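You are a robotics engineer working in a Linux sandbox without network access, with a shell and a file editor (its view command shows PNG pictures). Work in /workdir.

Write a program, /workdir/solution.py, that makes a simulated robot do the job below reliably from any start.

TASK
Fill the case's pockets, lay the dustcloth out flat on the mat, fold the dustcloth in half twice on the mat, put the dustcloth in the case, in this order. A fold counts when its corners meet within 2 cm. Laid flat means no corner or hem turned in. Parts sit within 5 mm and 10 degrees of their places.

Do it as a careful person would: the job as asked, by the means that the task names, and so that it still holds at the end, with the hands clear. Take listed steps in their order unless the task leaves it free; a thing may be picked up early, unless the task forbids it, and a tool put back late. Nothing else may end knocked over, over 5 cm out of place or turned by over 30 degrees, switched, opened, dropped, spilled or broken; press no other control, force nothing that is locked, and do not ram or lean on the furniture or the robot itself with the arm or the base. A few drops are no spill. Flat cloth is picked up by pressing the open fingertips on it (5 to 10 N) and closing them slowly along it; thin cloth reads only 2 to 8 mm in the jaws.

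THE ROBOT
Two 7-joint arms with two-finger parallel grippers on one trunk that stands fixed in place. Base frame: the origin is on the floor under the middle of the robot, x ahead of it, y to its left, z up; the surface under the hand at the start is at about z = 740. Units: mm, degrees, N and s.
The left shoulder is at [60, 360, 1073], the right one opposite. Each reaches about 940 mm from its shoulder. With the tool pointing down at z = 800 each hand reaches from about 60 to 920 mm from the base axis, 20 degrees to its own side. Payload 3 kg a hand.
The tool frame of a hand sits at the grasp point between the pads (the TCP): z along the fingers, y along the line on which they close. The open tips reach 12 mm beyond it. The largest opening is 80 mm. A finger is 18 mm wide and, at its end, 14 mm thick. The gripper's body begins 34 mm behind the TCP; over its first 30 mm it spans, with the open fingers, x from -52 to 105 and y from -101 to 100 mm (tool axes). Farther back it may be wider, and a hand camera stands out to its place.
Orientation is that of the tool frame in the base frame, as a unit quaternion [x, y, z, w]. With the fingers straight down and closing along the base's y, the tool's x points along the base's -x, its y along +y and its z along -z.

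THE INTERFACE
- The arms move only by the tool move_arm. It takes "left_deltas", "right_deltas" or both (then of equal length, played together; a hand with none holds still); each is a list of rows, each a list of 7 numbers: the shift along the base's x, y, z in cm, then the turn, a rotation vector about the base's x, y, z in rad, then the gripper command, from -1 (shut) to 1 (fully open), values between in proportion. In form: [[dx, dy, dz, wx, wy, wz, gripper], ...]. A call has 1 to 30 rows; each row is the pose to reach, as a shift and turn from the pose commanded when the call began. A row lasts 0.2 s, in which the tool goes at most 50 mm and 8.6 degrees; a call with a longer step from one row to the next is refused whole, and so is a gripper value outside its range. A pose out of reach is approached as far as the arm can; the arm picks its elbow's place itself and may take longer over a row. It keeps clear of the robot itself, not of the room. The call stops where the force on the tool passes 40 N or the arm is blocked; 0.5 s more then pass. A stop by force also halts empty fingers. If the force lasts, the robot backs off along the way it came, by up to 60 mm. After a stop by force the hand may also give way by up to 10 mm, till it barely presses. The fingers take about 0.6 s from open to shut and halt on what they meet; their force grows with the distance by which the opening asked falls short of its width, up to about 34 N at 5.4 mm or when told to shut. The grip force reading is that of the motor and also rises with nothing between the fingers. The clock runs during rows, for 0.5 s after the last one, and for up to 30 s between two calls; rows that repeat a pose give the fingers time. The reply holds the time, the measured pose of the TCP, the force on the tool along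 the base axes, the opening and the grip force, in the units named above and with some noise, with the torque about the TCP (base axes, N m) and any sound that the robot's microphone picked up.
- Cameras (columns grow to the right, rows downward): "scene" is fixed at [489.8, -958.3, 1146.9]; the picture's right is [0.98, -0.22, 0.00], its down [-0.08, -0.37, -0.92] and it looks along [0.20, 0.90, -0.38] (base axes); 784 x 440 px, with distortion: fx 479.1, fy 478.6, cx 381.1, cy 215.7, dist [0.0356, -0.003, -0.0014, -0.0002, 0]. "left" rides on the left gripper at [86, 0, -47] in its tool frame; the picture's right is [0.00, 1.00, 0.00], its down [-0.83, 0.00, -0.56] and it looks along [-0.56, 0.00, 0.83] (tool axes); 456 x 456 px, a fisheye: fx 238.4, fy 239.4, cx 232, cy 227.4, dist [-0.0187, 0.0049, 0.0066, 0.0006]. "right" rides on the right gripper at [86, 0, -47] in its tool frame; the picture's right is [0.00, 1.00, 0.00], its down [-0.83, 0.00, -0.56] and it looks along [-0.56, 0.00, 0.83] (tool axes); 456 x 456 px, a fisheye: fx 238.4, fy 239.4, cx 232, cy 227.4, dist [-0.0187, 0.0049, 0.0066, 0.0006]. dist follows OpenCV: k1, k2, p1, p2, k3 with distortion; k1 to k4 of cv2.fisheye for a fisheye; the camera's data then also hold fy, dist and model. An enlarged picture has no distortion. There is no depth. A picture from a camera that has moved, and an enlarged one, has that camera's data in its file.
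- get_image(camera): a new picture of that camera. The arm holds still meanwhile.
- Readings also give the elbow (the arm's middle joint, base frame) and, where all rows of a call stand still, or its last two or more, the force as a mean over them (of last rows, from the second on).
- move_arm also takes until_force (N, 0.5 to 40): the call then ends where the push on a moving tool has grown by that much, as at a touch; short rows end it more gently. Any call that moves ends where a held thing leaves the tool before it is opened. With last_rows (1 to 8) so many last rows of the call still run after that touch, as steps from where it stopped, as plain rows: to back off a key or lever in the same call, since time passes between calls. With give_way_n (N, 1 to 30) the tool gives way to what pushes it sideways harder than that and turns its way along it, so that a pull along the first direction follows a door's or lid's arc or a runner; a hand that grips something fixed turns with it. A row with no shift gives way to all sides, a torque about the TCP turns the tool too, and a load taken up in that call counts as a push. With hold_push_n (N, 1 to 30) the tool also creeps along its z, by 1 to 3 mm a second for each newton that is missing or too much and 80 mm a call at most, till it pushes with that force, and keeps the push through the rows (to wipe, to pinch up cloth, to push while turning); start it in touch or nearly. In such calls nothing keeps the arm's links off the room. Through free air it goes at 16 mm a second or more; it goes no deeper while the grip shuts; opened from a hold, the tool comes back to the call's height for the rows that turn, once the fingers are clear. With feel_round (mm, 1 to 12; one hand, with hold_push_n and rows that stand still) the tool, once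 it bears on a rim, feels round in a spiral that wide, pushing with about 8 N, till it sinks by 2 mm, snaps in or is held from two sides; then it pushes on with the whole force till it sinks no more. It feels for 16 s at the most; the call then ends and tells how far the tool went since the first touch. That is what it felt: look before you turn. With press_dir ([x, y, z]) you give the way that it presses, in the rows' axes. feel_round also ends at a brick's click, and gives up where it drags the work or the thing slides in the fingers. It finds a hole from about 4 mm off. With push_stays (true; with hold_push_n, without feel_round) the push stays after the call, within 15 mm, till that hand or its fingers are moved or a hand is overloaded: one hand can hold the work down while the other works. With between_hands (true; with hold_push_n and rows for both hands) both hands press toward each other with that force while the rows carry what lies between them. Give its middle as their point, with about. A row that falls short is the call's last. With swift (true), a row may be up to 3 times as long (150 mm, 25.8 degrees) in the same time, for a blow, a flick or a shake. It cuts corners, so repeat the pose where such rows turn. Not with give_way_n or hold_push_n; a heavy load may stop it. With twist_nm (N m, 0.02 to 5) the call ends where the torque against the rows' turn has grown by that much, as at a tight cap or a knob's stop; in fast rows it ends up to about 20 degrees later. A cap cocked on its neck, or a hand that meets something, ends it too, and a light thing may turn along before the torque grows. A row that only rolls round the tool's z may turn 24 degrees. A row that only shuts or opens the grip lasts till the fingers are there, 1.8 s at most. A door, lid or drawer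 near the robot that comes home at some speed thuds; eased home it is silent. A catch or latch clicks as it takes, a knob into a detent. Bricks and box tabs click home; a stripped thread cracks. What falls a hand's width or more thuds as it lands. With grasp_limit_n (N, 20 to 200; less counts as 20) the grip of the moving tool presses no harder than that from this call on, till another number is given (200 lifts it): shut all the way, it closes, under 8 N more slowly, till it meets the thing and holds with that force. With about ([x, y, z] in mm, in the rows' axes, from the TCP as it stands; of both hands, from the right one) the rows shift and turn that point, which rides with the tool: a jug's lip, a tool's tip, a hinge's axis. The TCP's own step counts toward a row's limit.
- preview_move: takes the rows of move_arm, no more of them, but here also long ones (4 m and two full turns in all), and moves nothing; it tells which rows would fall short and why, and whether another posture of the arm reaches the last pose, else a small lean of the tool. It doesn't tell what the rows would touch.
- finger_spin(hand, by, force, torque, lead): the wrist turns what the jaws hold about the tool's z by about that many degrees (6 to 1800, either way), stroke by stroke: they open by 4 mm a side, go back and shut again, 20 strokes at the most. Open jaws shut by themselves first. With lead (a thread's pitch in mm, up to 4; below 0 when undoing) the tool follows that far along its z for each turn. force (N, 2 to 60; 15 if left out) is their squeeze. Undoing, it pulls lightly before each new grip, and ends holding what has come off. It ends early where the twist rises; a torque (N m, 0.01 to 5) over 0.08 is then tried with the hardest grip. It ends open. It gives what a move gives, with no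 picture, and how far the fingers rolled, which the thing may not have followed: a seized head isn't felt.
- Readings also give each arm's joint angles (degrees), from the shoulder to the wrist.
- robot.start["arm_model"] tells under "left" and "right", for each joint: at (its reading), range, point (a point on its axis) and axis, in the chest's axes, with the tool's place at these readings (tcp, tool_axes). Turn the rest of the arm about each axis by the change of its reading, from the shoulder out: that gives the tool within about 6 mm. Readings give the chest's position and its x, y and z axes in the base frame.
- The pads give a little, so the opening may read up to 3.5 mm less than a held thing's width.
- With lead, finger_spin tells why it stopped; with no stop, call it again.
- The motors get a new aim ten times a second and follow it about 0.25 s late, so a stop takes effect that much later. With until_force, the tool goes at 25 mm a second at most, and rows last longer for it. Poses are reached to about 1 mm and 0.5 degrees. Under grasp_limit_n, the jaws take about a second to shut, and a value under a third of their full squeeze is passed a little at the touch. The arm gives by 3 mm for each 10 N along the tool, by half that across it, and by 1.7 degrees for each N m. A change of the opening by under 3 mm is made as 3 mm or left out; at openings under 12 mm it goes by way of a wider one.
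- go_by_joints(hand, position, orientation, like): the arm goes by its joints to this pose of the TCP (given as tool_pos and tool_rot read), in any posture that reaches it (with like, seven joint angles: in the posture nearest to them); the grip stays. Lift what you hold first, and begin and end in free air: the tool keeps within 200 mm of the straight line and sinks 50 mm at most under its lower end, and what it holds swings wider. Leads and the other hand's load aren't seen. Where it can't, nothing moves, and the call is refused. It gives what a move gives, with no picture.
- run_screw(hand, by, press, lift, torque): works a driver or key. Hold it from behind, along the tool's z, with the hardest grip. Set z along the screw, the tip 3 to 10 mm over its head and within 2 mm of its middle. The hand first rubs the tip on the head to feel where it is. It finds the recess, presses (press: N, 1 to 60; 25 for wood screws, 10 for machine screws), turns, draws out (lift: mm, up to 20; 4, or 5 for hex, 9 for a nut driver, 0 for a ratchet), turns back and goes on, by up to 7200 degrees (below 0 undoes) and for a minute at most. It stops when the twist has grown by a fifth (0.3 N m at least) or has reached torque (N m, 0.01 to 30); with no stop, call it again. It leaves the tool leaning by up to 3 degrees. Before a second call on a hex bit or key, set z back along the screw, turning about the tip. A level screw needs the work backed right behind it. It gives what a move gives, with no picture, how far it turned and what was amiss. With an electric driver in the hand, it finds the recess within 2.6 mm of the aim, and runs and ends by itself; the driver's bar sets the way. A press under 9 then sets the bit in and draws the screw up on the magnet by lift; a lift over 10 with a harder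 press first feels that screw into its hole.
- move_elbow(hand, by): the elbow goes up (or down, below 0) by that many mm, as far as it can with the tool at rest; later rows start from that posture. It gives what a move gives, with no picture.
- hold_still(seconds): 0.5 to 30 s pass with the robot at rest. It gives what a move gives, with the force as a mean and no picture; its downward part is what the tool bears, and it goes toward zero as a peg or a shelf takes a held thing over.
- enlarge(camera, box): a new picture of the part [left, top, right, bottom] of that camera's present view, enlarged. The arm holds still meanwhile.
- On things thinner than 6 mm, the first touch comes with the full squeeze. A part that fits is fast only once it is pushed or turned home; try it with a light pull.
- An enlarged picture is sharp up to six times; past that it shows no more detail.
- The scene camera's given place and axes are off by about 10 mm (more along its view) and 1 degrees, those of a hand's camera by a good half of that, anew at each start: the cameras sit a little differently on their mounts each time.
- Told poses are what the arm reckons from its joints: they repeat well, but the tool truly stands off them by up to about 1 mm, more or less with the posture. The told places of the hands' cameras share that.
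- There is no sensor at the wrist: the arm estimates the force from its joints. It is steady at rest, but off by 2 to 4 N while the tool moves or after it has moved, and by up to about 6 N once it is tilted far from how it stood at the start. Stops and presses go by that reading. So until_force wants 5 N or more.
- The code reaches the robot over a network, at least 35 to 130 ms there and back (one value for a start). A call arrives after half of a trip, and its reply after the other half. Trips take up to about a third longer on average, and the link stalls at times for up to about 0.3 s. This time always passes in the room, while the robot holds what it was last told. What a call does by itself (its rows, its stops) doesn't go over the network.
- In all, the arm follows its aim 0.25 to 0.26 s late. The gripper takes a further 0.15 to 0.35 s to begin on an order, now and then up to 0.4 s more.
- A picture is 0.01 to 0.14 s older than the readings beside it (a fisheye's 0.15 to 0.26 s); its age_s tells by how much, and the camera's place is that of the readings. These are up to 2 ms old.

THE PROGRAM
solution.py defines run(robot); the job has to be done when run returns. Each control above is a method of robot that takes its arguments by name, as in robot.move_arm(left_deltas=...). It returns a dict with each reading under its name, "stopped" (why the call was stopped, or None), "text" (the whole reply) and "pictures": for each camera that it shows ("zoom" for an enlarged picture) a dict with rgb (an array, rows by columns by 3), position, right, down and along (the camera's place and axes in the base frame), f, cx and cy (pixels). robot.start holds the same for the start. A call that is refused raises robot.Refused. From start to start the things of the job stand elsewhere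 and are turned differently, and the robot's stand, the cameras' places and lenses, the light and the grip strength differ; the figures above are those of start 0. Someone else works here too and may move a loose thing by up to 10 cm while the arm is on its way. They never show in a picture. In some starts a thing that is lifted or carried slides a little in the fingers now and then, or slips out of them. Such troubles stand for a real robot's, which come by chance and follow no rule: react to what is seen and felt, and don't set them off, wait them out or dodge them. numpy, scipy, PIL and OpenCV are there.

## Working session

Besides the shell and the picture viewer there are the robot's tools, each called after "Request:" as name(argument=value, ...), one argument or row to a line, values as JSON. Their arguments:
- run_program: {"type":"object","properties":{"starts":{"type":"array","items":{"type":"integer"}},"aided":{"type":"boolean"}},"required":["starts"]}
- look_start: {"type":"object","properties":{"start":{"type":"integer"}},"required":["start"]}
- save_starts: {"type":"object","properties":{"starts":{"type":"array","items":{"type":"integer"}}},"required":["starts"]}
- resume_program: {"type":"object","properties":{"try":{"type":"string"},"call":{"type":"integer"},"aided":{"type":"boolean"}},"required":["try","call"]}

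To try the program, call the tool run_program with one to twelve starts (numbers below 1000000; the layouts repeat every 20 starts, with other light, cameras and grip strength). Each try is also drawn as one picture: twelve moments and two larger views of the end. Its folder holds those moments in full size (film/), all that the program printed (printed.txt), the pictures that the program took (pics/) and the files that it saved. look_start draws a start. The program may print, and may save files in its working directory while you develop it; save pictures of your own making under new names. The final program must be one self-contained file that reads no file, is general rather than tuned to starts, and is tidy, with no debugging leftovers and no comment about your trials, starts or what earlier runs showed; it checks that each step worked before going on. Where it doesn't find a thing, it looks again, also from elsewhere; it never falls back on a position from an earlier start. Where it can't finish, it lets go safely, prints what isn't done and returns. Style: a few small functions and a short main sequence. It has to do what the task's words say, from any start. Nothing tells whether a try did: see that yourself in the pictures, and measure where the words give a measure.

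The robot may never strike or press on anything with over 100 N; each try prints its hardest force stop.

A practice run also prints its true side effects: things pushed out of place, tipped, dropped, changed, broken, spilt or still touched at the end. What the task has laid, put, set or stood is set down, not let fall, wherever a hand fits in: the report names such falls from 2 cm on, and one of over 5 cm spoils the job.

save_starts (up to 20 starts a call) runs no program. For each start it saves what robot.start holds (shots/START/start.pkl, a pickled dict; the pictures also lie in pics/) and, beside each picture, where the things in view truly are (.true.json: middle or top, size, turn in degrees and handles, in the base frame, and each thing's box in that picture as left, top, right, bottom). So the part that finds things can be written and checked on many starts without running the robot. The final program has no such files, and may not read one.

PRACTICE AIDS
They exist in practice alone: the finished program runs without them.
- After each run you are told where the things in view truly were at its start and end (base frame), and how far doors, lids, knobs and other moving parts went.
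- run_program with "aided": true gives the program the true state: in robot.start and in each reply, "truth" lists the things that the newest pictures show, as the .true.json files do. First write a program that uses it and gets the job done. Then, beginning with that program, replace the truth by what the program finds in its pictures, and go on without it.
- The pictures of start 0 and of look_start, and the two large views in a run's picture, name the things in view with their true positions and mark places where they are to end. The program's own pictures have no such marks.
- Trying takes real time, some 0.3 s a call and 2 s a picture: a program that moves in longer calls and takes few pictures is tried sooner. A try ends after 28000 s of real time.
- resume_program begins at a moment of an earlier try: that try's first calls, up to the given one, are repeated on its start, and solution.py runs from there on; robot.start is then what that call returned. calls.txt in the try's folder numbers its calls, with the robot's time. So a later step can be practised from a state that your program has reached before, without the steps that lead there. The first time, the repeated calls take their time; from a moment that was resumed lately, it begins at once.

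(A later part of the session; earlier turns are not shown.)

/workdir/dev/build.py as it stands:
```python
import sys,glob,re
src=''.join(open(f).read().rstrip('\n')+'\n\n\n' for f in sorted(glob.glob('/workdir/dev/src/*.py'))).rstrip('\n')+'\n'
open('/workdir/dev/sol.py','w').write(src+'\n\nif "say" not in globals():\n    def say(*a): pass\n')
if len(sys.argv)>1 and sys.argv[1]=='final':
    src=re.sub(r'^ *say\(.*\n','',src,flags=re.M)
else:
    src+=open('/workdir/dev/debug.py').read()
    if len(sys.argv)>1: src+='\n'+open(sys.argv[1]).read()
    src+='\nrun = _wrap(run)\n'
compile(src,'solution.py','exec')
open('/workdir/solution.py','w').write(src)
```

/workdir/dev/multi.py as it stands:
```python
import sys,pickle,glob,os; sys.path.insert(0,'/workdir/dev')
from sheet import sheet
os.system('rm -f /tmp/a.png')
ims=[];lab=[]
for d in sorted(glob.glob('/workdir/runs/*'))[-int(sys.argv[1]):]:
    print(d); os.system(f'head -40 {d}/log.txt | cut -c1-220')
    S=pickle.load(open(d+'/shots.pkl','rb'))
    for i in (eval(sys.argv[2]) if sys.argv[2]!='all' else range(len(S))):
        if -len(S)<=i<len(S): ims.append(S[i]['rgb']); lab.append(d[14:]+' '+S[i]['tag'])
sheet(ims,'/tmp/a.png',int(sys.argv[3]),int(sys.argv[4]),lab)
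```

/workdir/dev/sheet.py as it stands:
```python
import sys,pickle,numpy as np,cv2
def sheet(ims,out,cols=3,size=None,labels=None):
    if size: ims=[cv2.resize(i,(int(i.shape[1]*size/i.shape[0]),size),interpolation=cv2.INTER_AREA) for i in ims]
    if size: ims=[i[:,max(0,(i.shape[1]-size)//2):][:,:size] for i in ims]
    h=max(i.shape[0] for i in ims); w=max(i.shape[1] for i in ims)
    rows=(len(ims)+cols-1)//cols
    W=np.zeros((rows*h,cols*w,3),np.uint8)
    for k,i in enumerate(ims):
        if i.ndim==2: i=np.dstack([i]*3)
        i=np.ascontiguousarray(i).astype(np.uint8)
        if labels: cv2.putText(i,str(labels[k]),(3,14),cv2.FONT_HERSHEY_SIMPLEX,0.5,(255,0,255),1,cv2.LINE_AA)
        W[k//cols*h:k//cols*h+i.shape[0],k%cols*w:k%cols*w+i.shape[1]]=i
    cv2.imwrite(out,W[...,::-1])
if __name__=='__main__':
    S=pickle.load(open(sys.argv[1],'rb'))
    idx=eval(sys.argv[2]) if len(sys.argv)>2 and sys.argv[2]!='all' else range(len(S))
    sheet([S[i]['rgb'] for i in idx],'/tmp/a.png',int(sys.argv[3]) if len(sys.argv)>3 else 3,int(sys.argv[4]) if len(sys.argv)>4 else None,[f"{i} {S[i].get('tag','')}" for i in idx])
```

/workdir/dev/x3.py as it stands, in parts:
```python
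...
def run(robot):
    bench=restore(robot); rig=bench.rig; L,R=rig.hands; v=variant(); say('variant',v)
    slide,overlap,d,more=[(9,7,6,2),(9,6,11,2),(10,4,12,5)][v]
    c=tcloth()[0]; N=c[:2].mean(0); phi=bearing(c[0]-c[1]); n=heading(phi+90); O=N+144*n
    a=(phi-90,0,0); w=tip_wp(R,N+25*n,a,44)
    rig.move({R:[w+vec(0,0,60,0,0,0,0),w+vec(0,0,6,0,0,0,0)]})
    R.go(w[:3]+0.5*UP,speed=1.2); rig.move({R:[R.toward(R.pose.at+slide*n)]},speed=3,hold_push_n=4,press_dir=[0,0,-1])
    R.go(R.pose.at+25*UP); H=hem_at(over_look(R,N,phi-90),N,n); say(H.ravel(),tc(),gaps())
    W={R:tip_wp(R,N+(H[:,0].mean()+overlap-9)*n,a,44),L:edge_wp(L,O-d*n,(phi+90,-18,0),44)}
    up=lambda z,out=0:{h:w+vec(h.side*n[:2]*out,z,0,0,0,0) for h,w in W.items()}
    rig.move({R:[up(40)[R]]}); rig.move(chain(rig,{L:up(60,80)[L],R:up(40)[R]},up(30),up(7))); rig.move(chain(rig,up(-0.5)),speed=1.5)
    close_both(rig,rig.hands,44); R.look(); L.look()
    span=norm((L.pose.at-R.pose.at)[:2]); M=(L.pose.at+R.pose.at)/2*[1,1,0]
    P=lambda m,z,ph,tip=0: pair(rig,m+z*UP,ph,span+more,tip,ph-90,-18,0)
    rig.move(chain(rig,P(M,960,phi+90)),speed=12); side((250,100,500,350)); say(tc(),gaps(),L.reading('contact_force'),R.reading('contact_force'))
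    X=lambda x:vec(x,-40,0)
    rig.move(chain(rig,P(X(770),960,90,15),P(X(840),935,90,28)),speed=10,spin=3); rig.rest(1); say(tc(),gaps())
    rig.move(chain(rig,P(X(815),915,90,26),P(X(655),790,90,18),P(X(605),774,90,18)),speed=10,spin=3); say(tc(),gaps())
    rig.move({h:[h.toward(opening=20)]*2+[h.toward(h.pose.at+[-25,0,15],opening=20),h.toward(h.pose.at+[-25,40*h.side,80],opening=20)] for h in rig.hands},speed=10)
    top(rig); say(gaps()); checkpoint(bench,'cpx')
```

Request:
resume_program(
  try="052_start4",
  call=506,
  aided=true,
)

```text
start 4: the program ran to its end; ended at 952 s after 28 calls; force stops 0; side effects: none; picture: runs/060_start4/film.png
truly, at the start (base frame, mm): grease pot middle [625.0, 47.0, 763.0], turned 94.0 degrees; thread lock bottle middle [718.0, 119.0, 782.0], turned 86.0 degrees; tape roll middle [808.0, -160.0, 754.0], turned -58.0 degrees; wax stick middle [802.0, 55.0, 773.0], turned -166.0 degrees; bit box middle [664.0, -173.0, 756.0], turned 96.0 degrees; short screwdriver middle [761.0, -34.0, 756.0], turned -142.0 degrees; dustcloth middle [804.0, 258.0, 764.0], its own corners [[733.0, 298.0, 741.0], [778.0, 188.0, 740.0], [819.0, 167.0, 741.0], [877.0, 369.0, 743.0]], 24% lying open; mat top [745.0, -50.0, 742.0], turned -90.0 degrees; case top [676.0, -410.0, 744.0], turned -90.0 degrees
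truly, at the end (base frame, mm): grease pot middle [888.0, -325.0, 793.0], turned 45.0 degrees; thread lock bottle middle [894.0, -399.0, 812.0], turned 52.0 degrees; tape roll middle [814.0, -332.0, 784.0], turned -87.0 degrees; wax stick middle [814.0, -404.0, 803.0], turned 169.0 degrees; bit box middle [812.0, -482.0, 786.0], turned 90.0 degrees; short screwdriver middle [891.0, -480.0, 794.0], turned 135.0 degrees; dustcloth middle [698.0, -3.0, 752.0], its own corners [[789.0, 2.0, 742.0], [768.0, 6.0, 743.0], [763.0, -99.0, 743.0], [763.0, -98.0, 747.0]], 30% lying open; mat top [745.0, -50.0, 742.0], turned -90.0 degrees; case top [676.0, -410.0, 744.0], turned -90.0 degrees; leaflet middle [1067.0, -87.0, 873.0], turned -91.0 degrees
```

Request:
resume_program(
  try="052_start4",
  call=506,
  aided=true,
)

```text
start 4: the program ran to its end; ended at 942 s after 27 calls; force stops 0; side effects: none; picture: runs/061_start4/film.png
truly, at the start (base frame, mm): grease pot middle [625.0, 47.0, 763.0], turned 94.0 degrees; thread lock bottle middle [718.0, 119.0, 782.0], turned 86.0 degrees; tape roll middle [808.0, -160.0, 754.0], turned -58.0 degrees; wax stick middle [802.0, 55.0, 773.0], turned -166.0 degrees; bit box middle [664.0, -173.0, 756.0], turned 96.0 degrees; short screwdriver middle [761.0, -34.0, 756.0], turned -142.0 degrees; dustcloth middle [804.0, 258.0, 764.0], its own corners [[733.0, 298.0, 741.0], [778.0, 188.0, 740.0], [819.0, 167.0, 741.0], [877.0, 369.0, 743.0]], 24% lying open; mat top [745.0, -50.0, 742.0], turned -90.0 degrees; case top [676.0, -410.0, 744.0], turned -90.0 degrees
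truly, at the end (base frame, mm): grease pot middle [888.0, -325.0, 793.0], turned 45.0 degrees; thread lock bottle middle [894.0, -399.0, 812.0], turned 52.0 degrees; tape roll middle [814.0, -332.0, 784.0], turned -87.0 degrees; wax stick middle [814.0, -404.0, 803.0], turned 169.0 degrees; bit box middle [812.0, -482.0, 786.0], turned 90.0 degrees; short screwdriver middle [891.0, -480.0, 794.0], turned 135.0 degrees; dustcloth middle [698.0, 22.0, 754.0], its own corners [[805.0, 48.0, 743.0], [783.0, 60.0, 742.0], [780.0, 35.0, 743.0], [770.0, -52.0, 743.0]], 25% lying open; mat top [745.0, -50.0, 742.0], turned -90.0 degrees; case top [676.0, -410.0, 744.0], turned -90.0 degrees; leaflet middle [1067.0, -87.0, 873.0], turned -91.0 degrees
```

```bash
cd /workdir; python3 dev/multi.py 2 "[0,1,2,3,4]" 5 390
```

```text
restored /workdir/runs/052_start4/cpx_506.pkl 0.2449489742783648
[506 t884.7] variant 0
[513 t893.3] [-2.5  6.2 -3.5  5. ] ([[897, 66, 743], [656, -190, 743], [651, -190, 749], [892, 58, 752]], 0.51) [13, 8, 352, 346, 355, 342]
   [stop] 517 stopped in row 14 (right hand): the held thing left the tool; the comm [-0.6, -0.8, 2.2] [0.7, 0.8, 0.8]
[519 t920.4] closed dt 20.2 WIDTH [5.6 1.7] [1.7 1.7]
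[524 t925.8] ([[753, 6, 743], [674, -24, 743], [764, -57, 786], [777, -46, 786]], 0.11) [72, 105, 85, 17, 77, 114] [ 0.5 -1.8 -0.7] [ 1.1 -0.2 -0.4]
[526 t933.9] ([[789, 3, 743], [768, 6, 743], [849, -94, 762], [860, -95, 764]], 0.11) [123, 130, 21, 11, 116, 138]
[528 t941.3] ([[789, 2, 743], [768, 6, 743], [763, -99, 743], [763, -97, 749]], 0.28) [103, 105, 21, 6, 104, 103]
[533 t951.0] ([[789, 2, 742], [768, 6, 743], [763, -99, 743], [763, -98, 747]], 0.3)
[533 t951.0] [103, 105, 21, 4, 104, 104]
[534 t952.2] CHECKPOINT cpx 534
real 113 cpu 2
restored /workdir/runs/052_start4/cpx_506.pkl 0.2449489742783648
[506 t884.7] variant 1
[513 t893.6] [-2.5  7.  -3.8  5.8] ([[897, 66, 743], [656, -190, 743], [651, -190, 749], [891, 57, 752]], 0.51) [14, 8, 352, 344, 355, 341]
[518 t909.5] closed dt 8.6 WIDTH [1.7 0. ] [1.7 0. ]
[523 t914.7] ([[735, 47, 743], [681, 5, 743], [694, 18, 768], [747, -6, 769]], 0.13) [60, 31, 68, 58, 56, 72] [ 0.  -0.4 -1.3] [ 1.7 -1.1 -0.4]
[525 t922.7] ([[786, 41, 743], [787, 57, 743], [823, 36, 750], [860, -57, 747]], 0.14) [123, 42, 16, 100, 38, 135]
[527 t930.1] ([[804, 47, 743], [783, 60, 742], [780, 35, 743], [770, -58, 744]], 0.24) [110, 25, 25, 94, 27, 119]
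[532 t940.7] ([[805, 48, 743], [783, 60, 742], [780, 35, 743], [770, -52, 743]], 0.25)
[532 t940.7] [106, 25, 25, 88, 28, 113]
[533 t941.8] CHECKPOINT cpx 533
real 96 cpu 2
/workdir/runs/060_start4
/workdir/runs/061_start4
```

View /tmp/a.png

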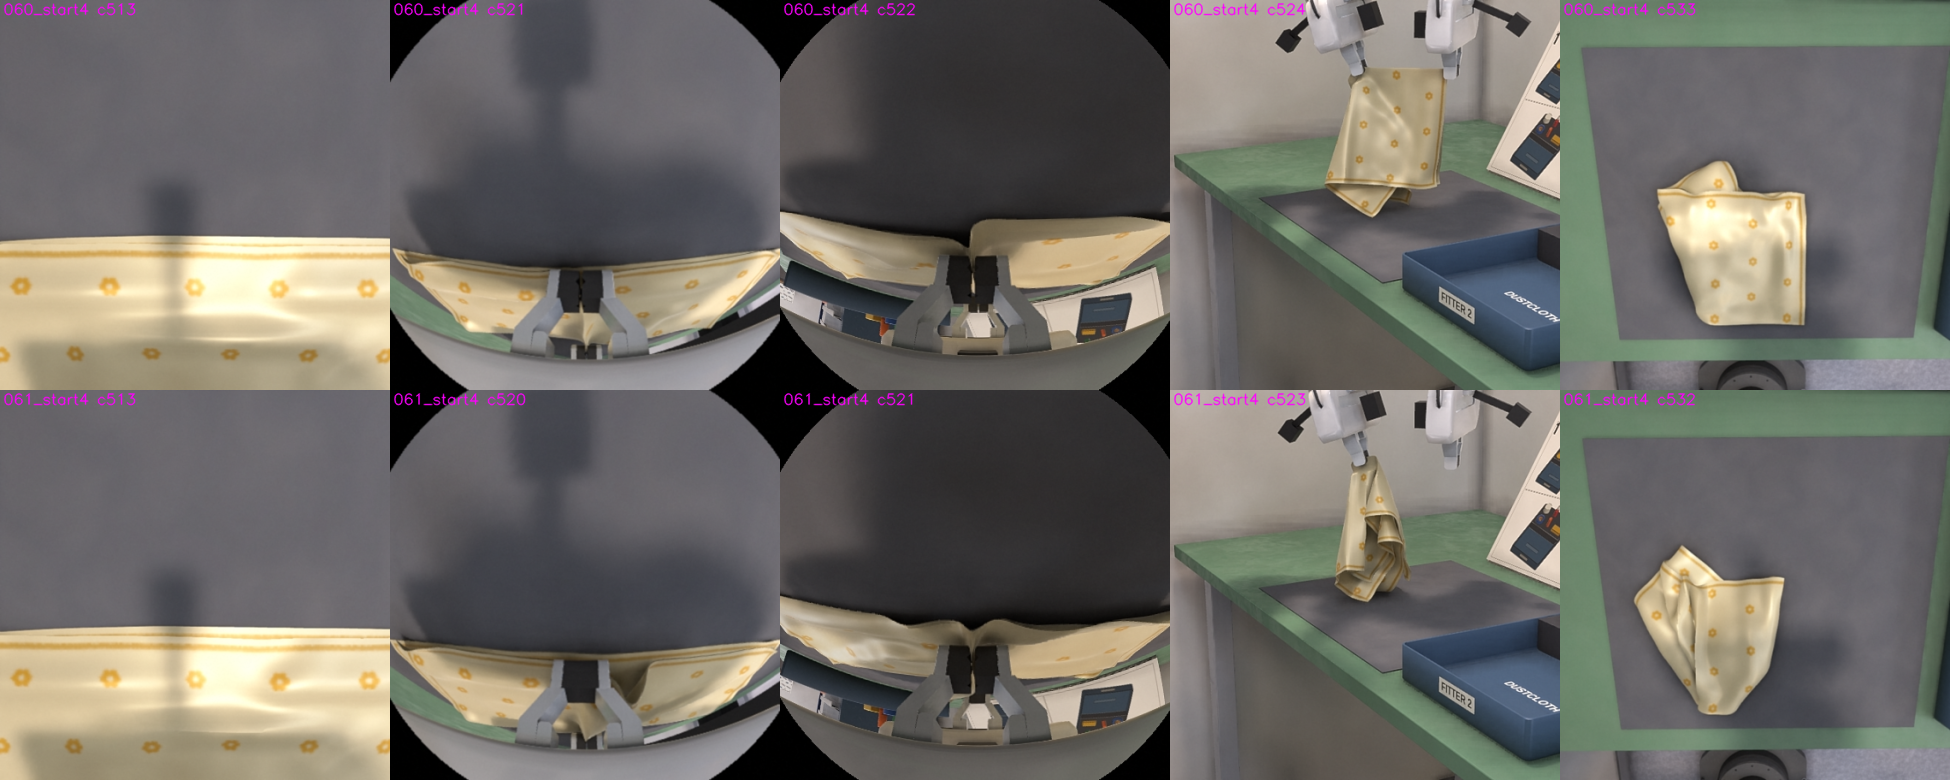

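```bash
cd /workdir; python3 - <<'E'
s=open('dev/x3.py').read()
s=s.replace("[(9,7,6,2),(9,6,11,2),(10,4,12,5)]","[(12,4.5,8,2),(14,6,11,2),(10,4,12,5)]")
open('dev/x3.py','w').write(s)
E
python3 dev/build.py dev/x3.py; rm -rf /tmp/var; mkdir /tmp/var
```

```text
(no output)
```

Request:
resume_program(
  try="052_start4",
  call=506,
  aided=true,
)

```text
start 4: the program ran to its end; ended at 945 s after 28 calls; force stops 0; side effects: none; picture: runs/062_start4/film.png
truly, at the start (base frame, mm): grease pot middle [625.0, 47.0, 763.0], turned 94.0 degrees; thread lock bottle middle [718.0, 119.0, 782.0], turned 86.0 degrees; tape roll middle [808.0, -160.0, 754.0], turned -58.0 degrees; wax stick middle [802.0, 55.0, 773.0], turned -166.0 degrees; bit box middle [664.0, -173.0, 756.0], turned 96.0 degrees; short screwdriver middle [761.0, -34.0, 756.0], turned -142.0 degrees; dustcloth middle [804.0, 258.0, 764.0], its own corners [[733.0, 298.0, 741.0], [778.0, 188.0, 740.0], [819.0, 167.0, 741.0], [877.0, 369.0, 743.0]], 24% lying open; mat top [745.0, -50.0, 742.0], turned -90.0 degrees; case top [676.0, -410.0, 744.0], turned -90.0 degrees
truly, at the end (base frame, mm): grease pot middle [888.0, -325.0, 793.0], turned 45.0 degrees; thread lock bottle middle [894.0, -399.0, 812.0], turned 52.0 degrees; tape roll middle [814.0, -332.0, 784.0], turned -87.0 degrees; wax stick middle [814.0, -404.0, 803.0], turned 169.0 degrees; bit box middle [812.0, -482.0, 786.0], turned 90.0 degrees; short screwdriver middle [891.0, -480.0, 794.0], turned 135.0 degrees; dustcloth middle [683.0, -31.0, 747.0], its own corners [[770.0, -110.0, 743.0], [765.0, -98.0, 743.0], [767.0, -84.0, 743.0], [768.0, -82.0, 752.0]], 26% lying open; mat top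 [745.0, -50.0, 742.0], turned -90.0 degrees; case top [676.0, -410.0, 744.0], turned -90.0 degrees; leaflet middle [1067.0, -87.0, 873.0], turned -91.0 degrees
```

Request:
resume_program(
  try="052_start4",
  call=506,
  aided=true,
)

```text
start 4: the program ran to its end; ended at 948 s after 28 calls; force stops 0; side effects: none; picture: runs/063_start4/film.png
truly, at the start (base frame, mm): grease pot middle [625.0, 47.0, 763.0], turned 94.0 degrees; thread lock bottle middle [718.0, 119.0, 782.0], turned 86.0 degrees; tape roll middle [808.0, -160.0, 754.0], turned -58.0 degrees; wax stick middle [802.0, 55.0, 773.0], turned -166.0 degrees; bit box middle [664.0, -173.0, 756.0], turned 96.0 degrees; short screwdriver middle [761.0, -34.0, 756.0], turned -142.0 degrees; dustcloth middle [804.0, 258.0, 764.0], its own corners [[733.0, 298.0, 741.0], [778.0, 188.0, 740.0], [819.0, 167.0, 741.0], [877.0, 369.0, 743.0]], 24% lying open; mat top [745.0, -50.0, 742.0], turned -90.0 degrees; case top [676.0, -410.0, 744.0], turned -90.0 degrees
truly, at the end (base frame, mm): grease pot middle [888.0, -325.0, 793.0], turned 45.0 degrees; thread lock bottle middle [894.0, -399.0, 812.0], turned 52.0 degrees; tape roll middle [814.0, -332.0, 784.0], turned -87.0 degrees; wax stick middle [814.0, -404.0, 803.0], turned 169.0 degrees; bit box middle [812.0, -482.0, 786.0], turned 90.0 degrees; short screwdriver middle [891.0, -480.0, 794.0], turned 135.0 degrees; dustcloth middle [684.0, -31.0, 746.0], its own corners [[771.0, -107.0, 743.0], [768.0, -96.0, 744.0], [767.0, -87.0, 743.0], [769.0, -88.0, 753.0]], 26% lying open; mat top [745.0, -50.0, 742.0], turned -90.0 degrees; case top [676.0, -410.0, 744.0], turned -90.0 degrees; leaflet middle [1067.0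, -87.0, 873.0], turned -91.0 degrees
```

```bash
cd /workdir; python3 dev/multi.py 2 "[0,1,2,3,4]" 5 390
```

```text
restored /workdir/runs/052_start4/cpx_506.pkl 0.2449489742783648
[506 t884.7] variant 0
[513 t893.9] [-2.8  9.  -3.8  7.8] ([[897, 66, 743], [656, -190, 743], [651, -189, 749], [891, 57, 751]], 0.51) [13, 8, 352, 344, 354, 341]
   [stop] 517 stopped in row 8 (right hand): the held thing left the tool; the comma [-0.6, 0.4, 2.2] [2.5, -1.6, 1.5]
[519 t913.8] closed dt 10.8 WIDTH [3.3 1.7] [1.7 1.7]
[524 t919.0] ([[792, -53, 783], [769, -72, 784], [757, -65, 789], [776, -41, 788]], 0.09) [21, 15, 30, 31, 37, 32] [-0.8 -0.5  0.2] [ 2.9 -1.9  0.8]
[526 t927.1] ([[873, -111, 765], [833, -103, 762], [832, -89, 764], [871, -87, 768]], 0.08) [24, 14, 41, 39, 47, 42]
[528 t934.6] ([[770, -110, 743], [765, -98, 743], [767, -84, 743], [768, -82, 752]], 0.25) [29, 14, 13, 9, 26, 19]
[533 t944.2] ([[770, -110, 743], [765, -98, 743], [767, -84, 743], [768, -82, 752]], 0.26)
[533 t944.2] [29, 14, 13, 9, 26, 19]
[534 t945.3] CHECKPOINT cpx 534
real 106 cpu 1
restored /workdir/runs/052_start4/cpx_506.pkl 0.2449489742783648
[506 t884.7] variant 1
[513 t893.8] [-2.5 11.5 -3.5 10.2] ([[897, 66, 743], [656, -190, 743], [652, -189, 749], [890, 57, 751]], 0.51) [14, 7, 352, 342, 354, 340]
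   [stop] 517 stopped in row 8 (right hand): the held thing left the tool; the comma [-0.2, -0.2, 1.6] [0.5, -2.3, 1.8]
[519 t916.7] closed dt 14.8 WIDTH [2.  1.7] [1.7 1.7]
[524 t921.9] ([[786, -55, 782], [767, -73, 783], [756, -65, 788], [778, -41, 788]], 0.07) [17, 14, 26, 33, 32, 34] [ 0.5 -0.6 -1. ] [ 1.4 -0.7 -0.3]
[526 t929.9] ([[869, -110, 766], [834, -102, 762], [833, -89, 764], [869, -91, 769]], 0.08) [19, 13, 36, 36, 42, 37]
[528 t937.4] ([[770, -107, 743], [767, -96, 744], [767, -87, 743], [769, -88, 753]], 0.25) [21, 9, 11, 10, 20, 12]
[533 t947.0] ([[771, -107, 743], [768, -96, 744], [767, -87, 743], [769, -88, 753]], 0.26)
[533 t947.0] [22, 9, 11, 10, 20, 12]
[534 t948.1] CHECKPOINT cpx 534
real 109 cpu 1
/workdir/runs/062_start4
/workdir/runs/063_start4
```

View /tmp/a.png

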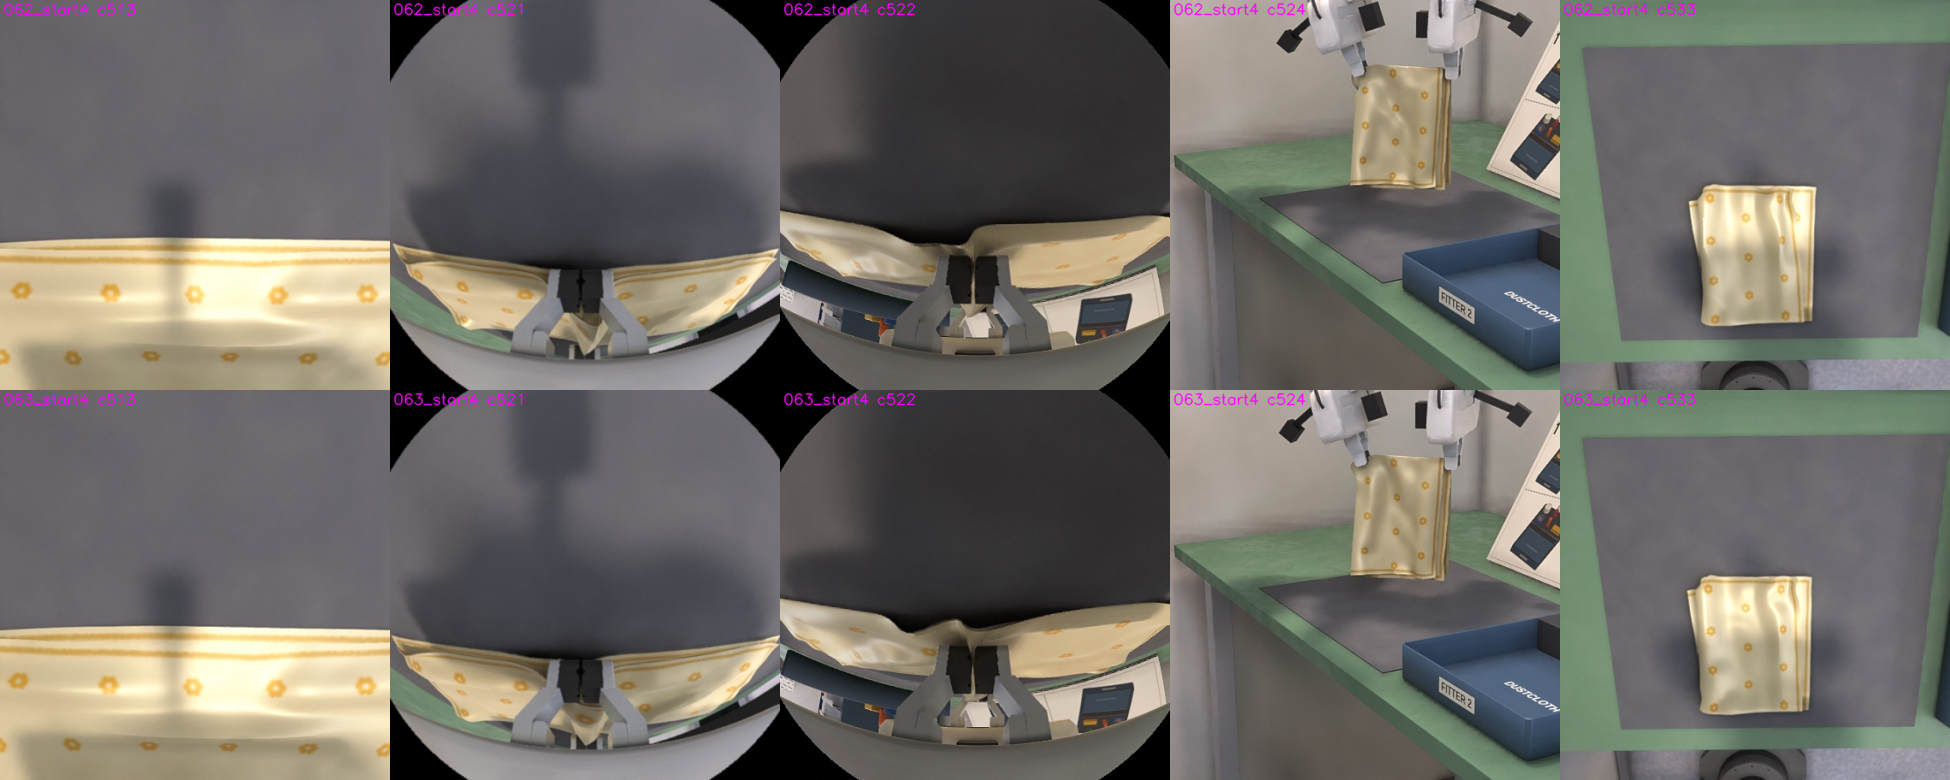

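```bash
cd /workdir; wc -l dev/src/*.py dev/*.py
```

```text
   348 dev/src/10_core.py
   184 dev/src/20_things.py
   101 dev/src/30_bench.py
   243 dev/src/40_parts.py
    11 dev/build.py
    72 dev/cam.py
    72 dev/debug.py
    50 dev/lib.py
    10 dev/multi.py
    16 dev/plan.py
    17 dev/sheet.py
   886 dev/sol.py
    12 dev/x1.py
    10 dev/x2.py
   174 dev/x3.py
   154 dev/xp.py
  2360 total
```

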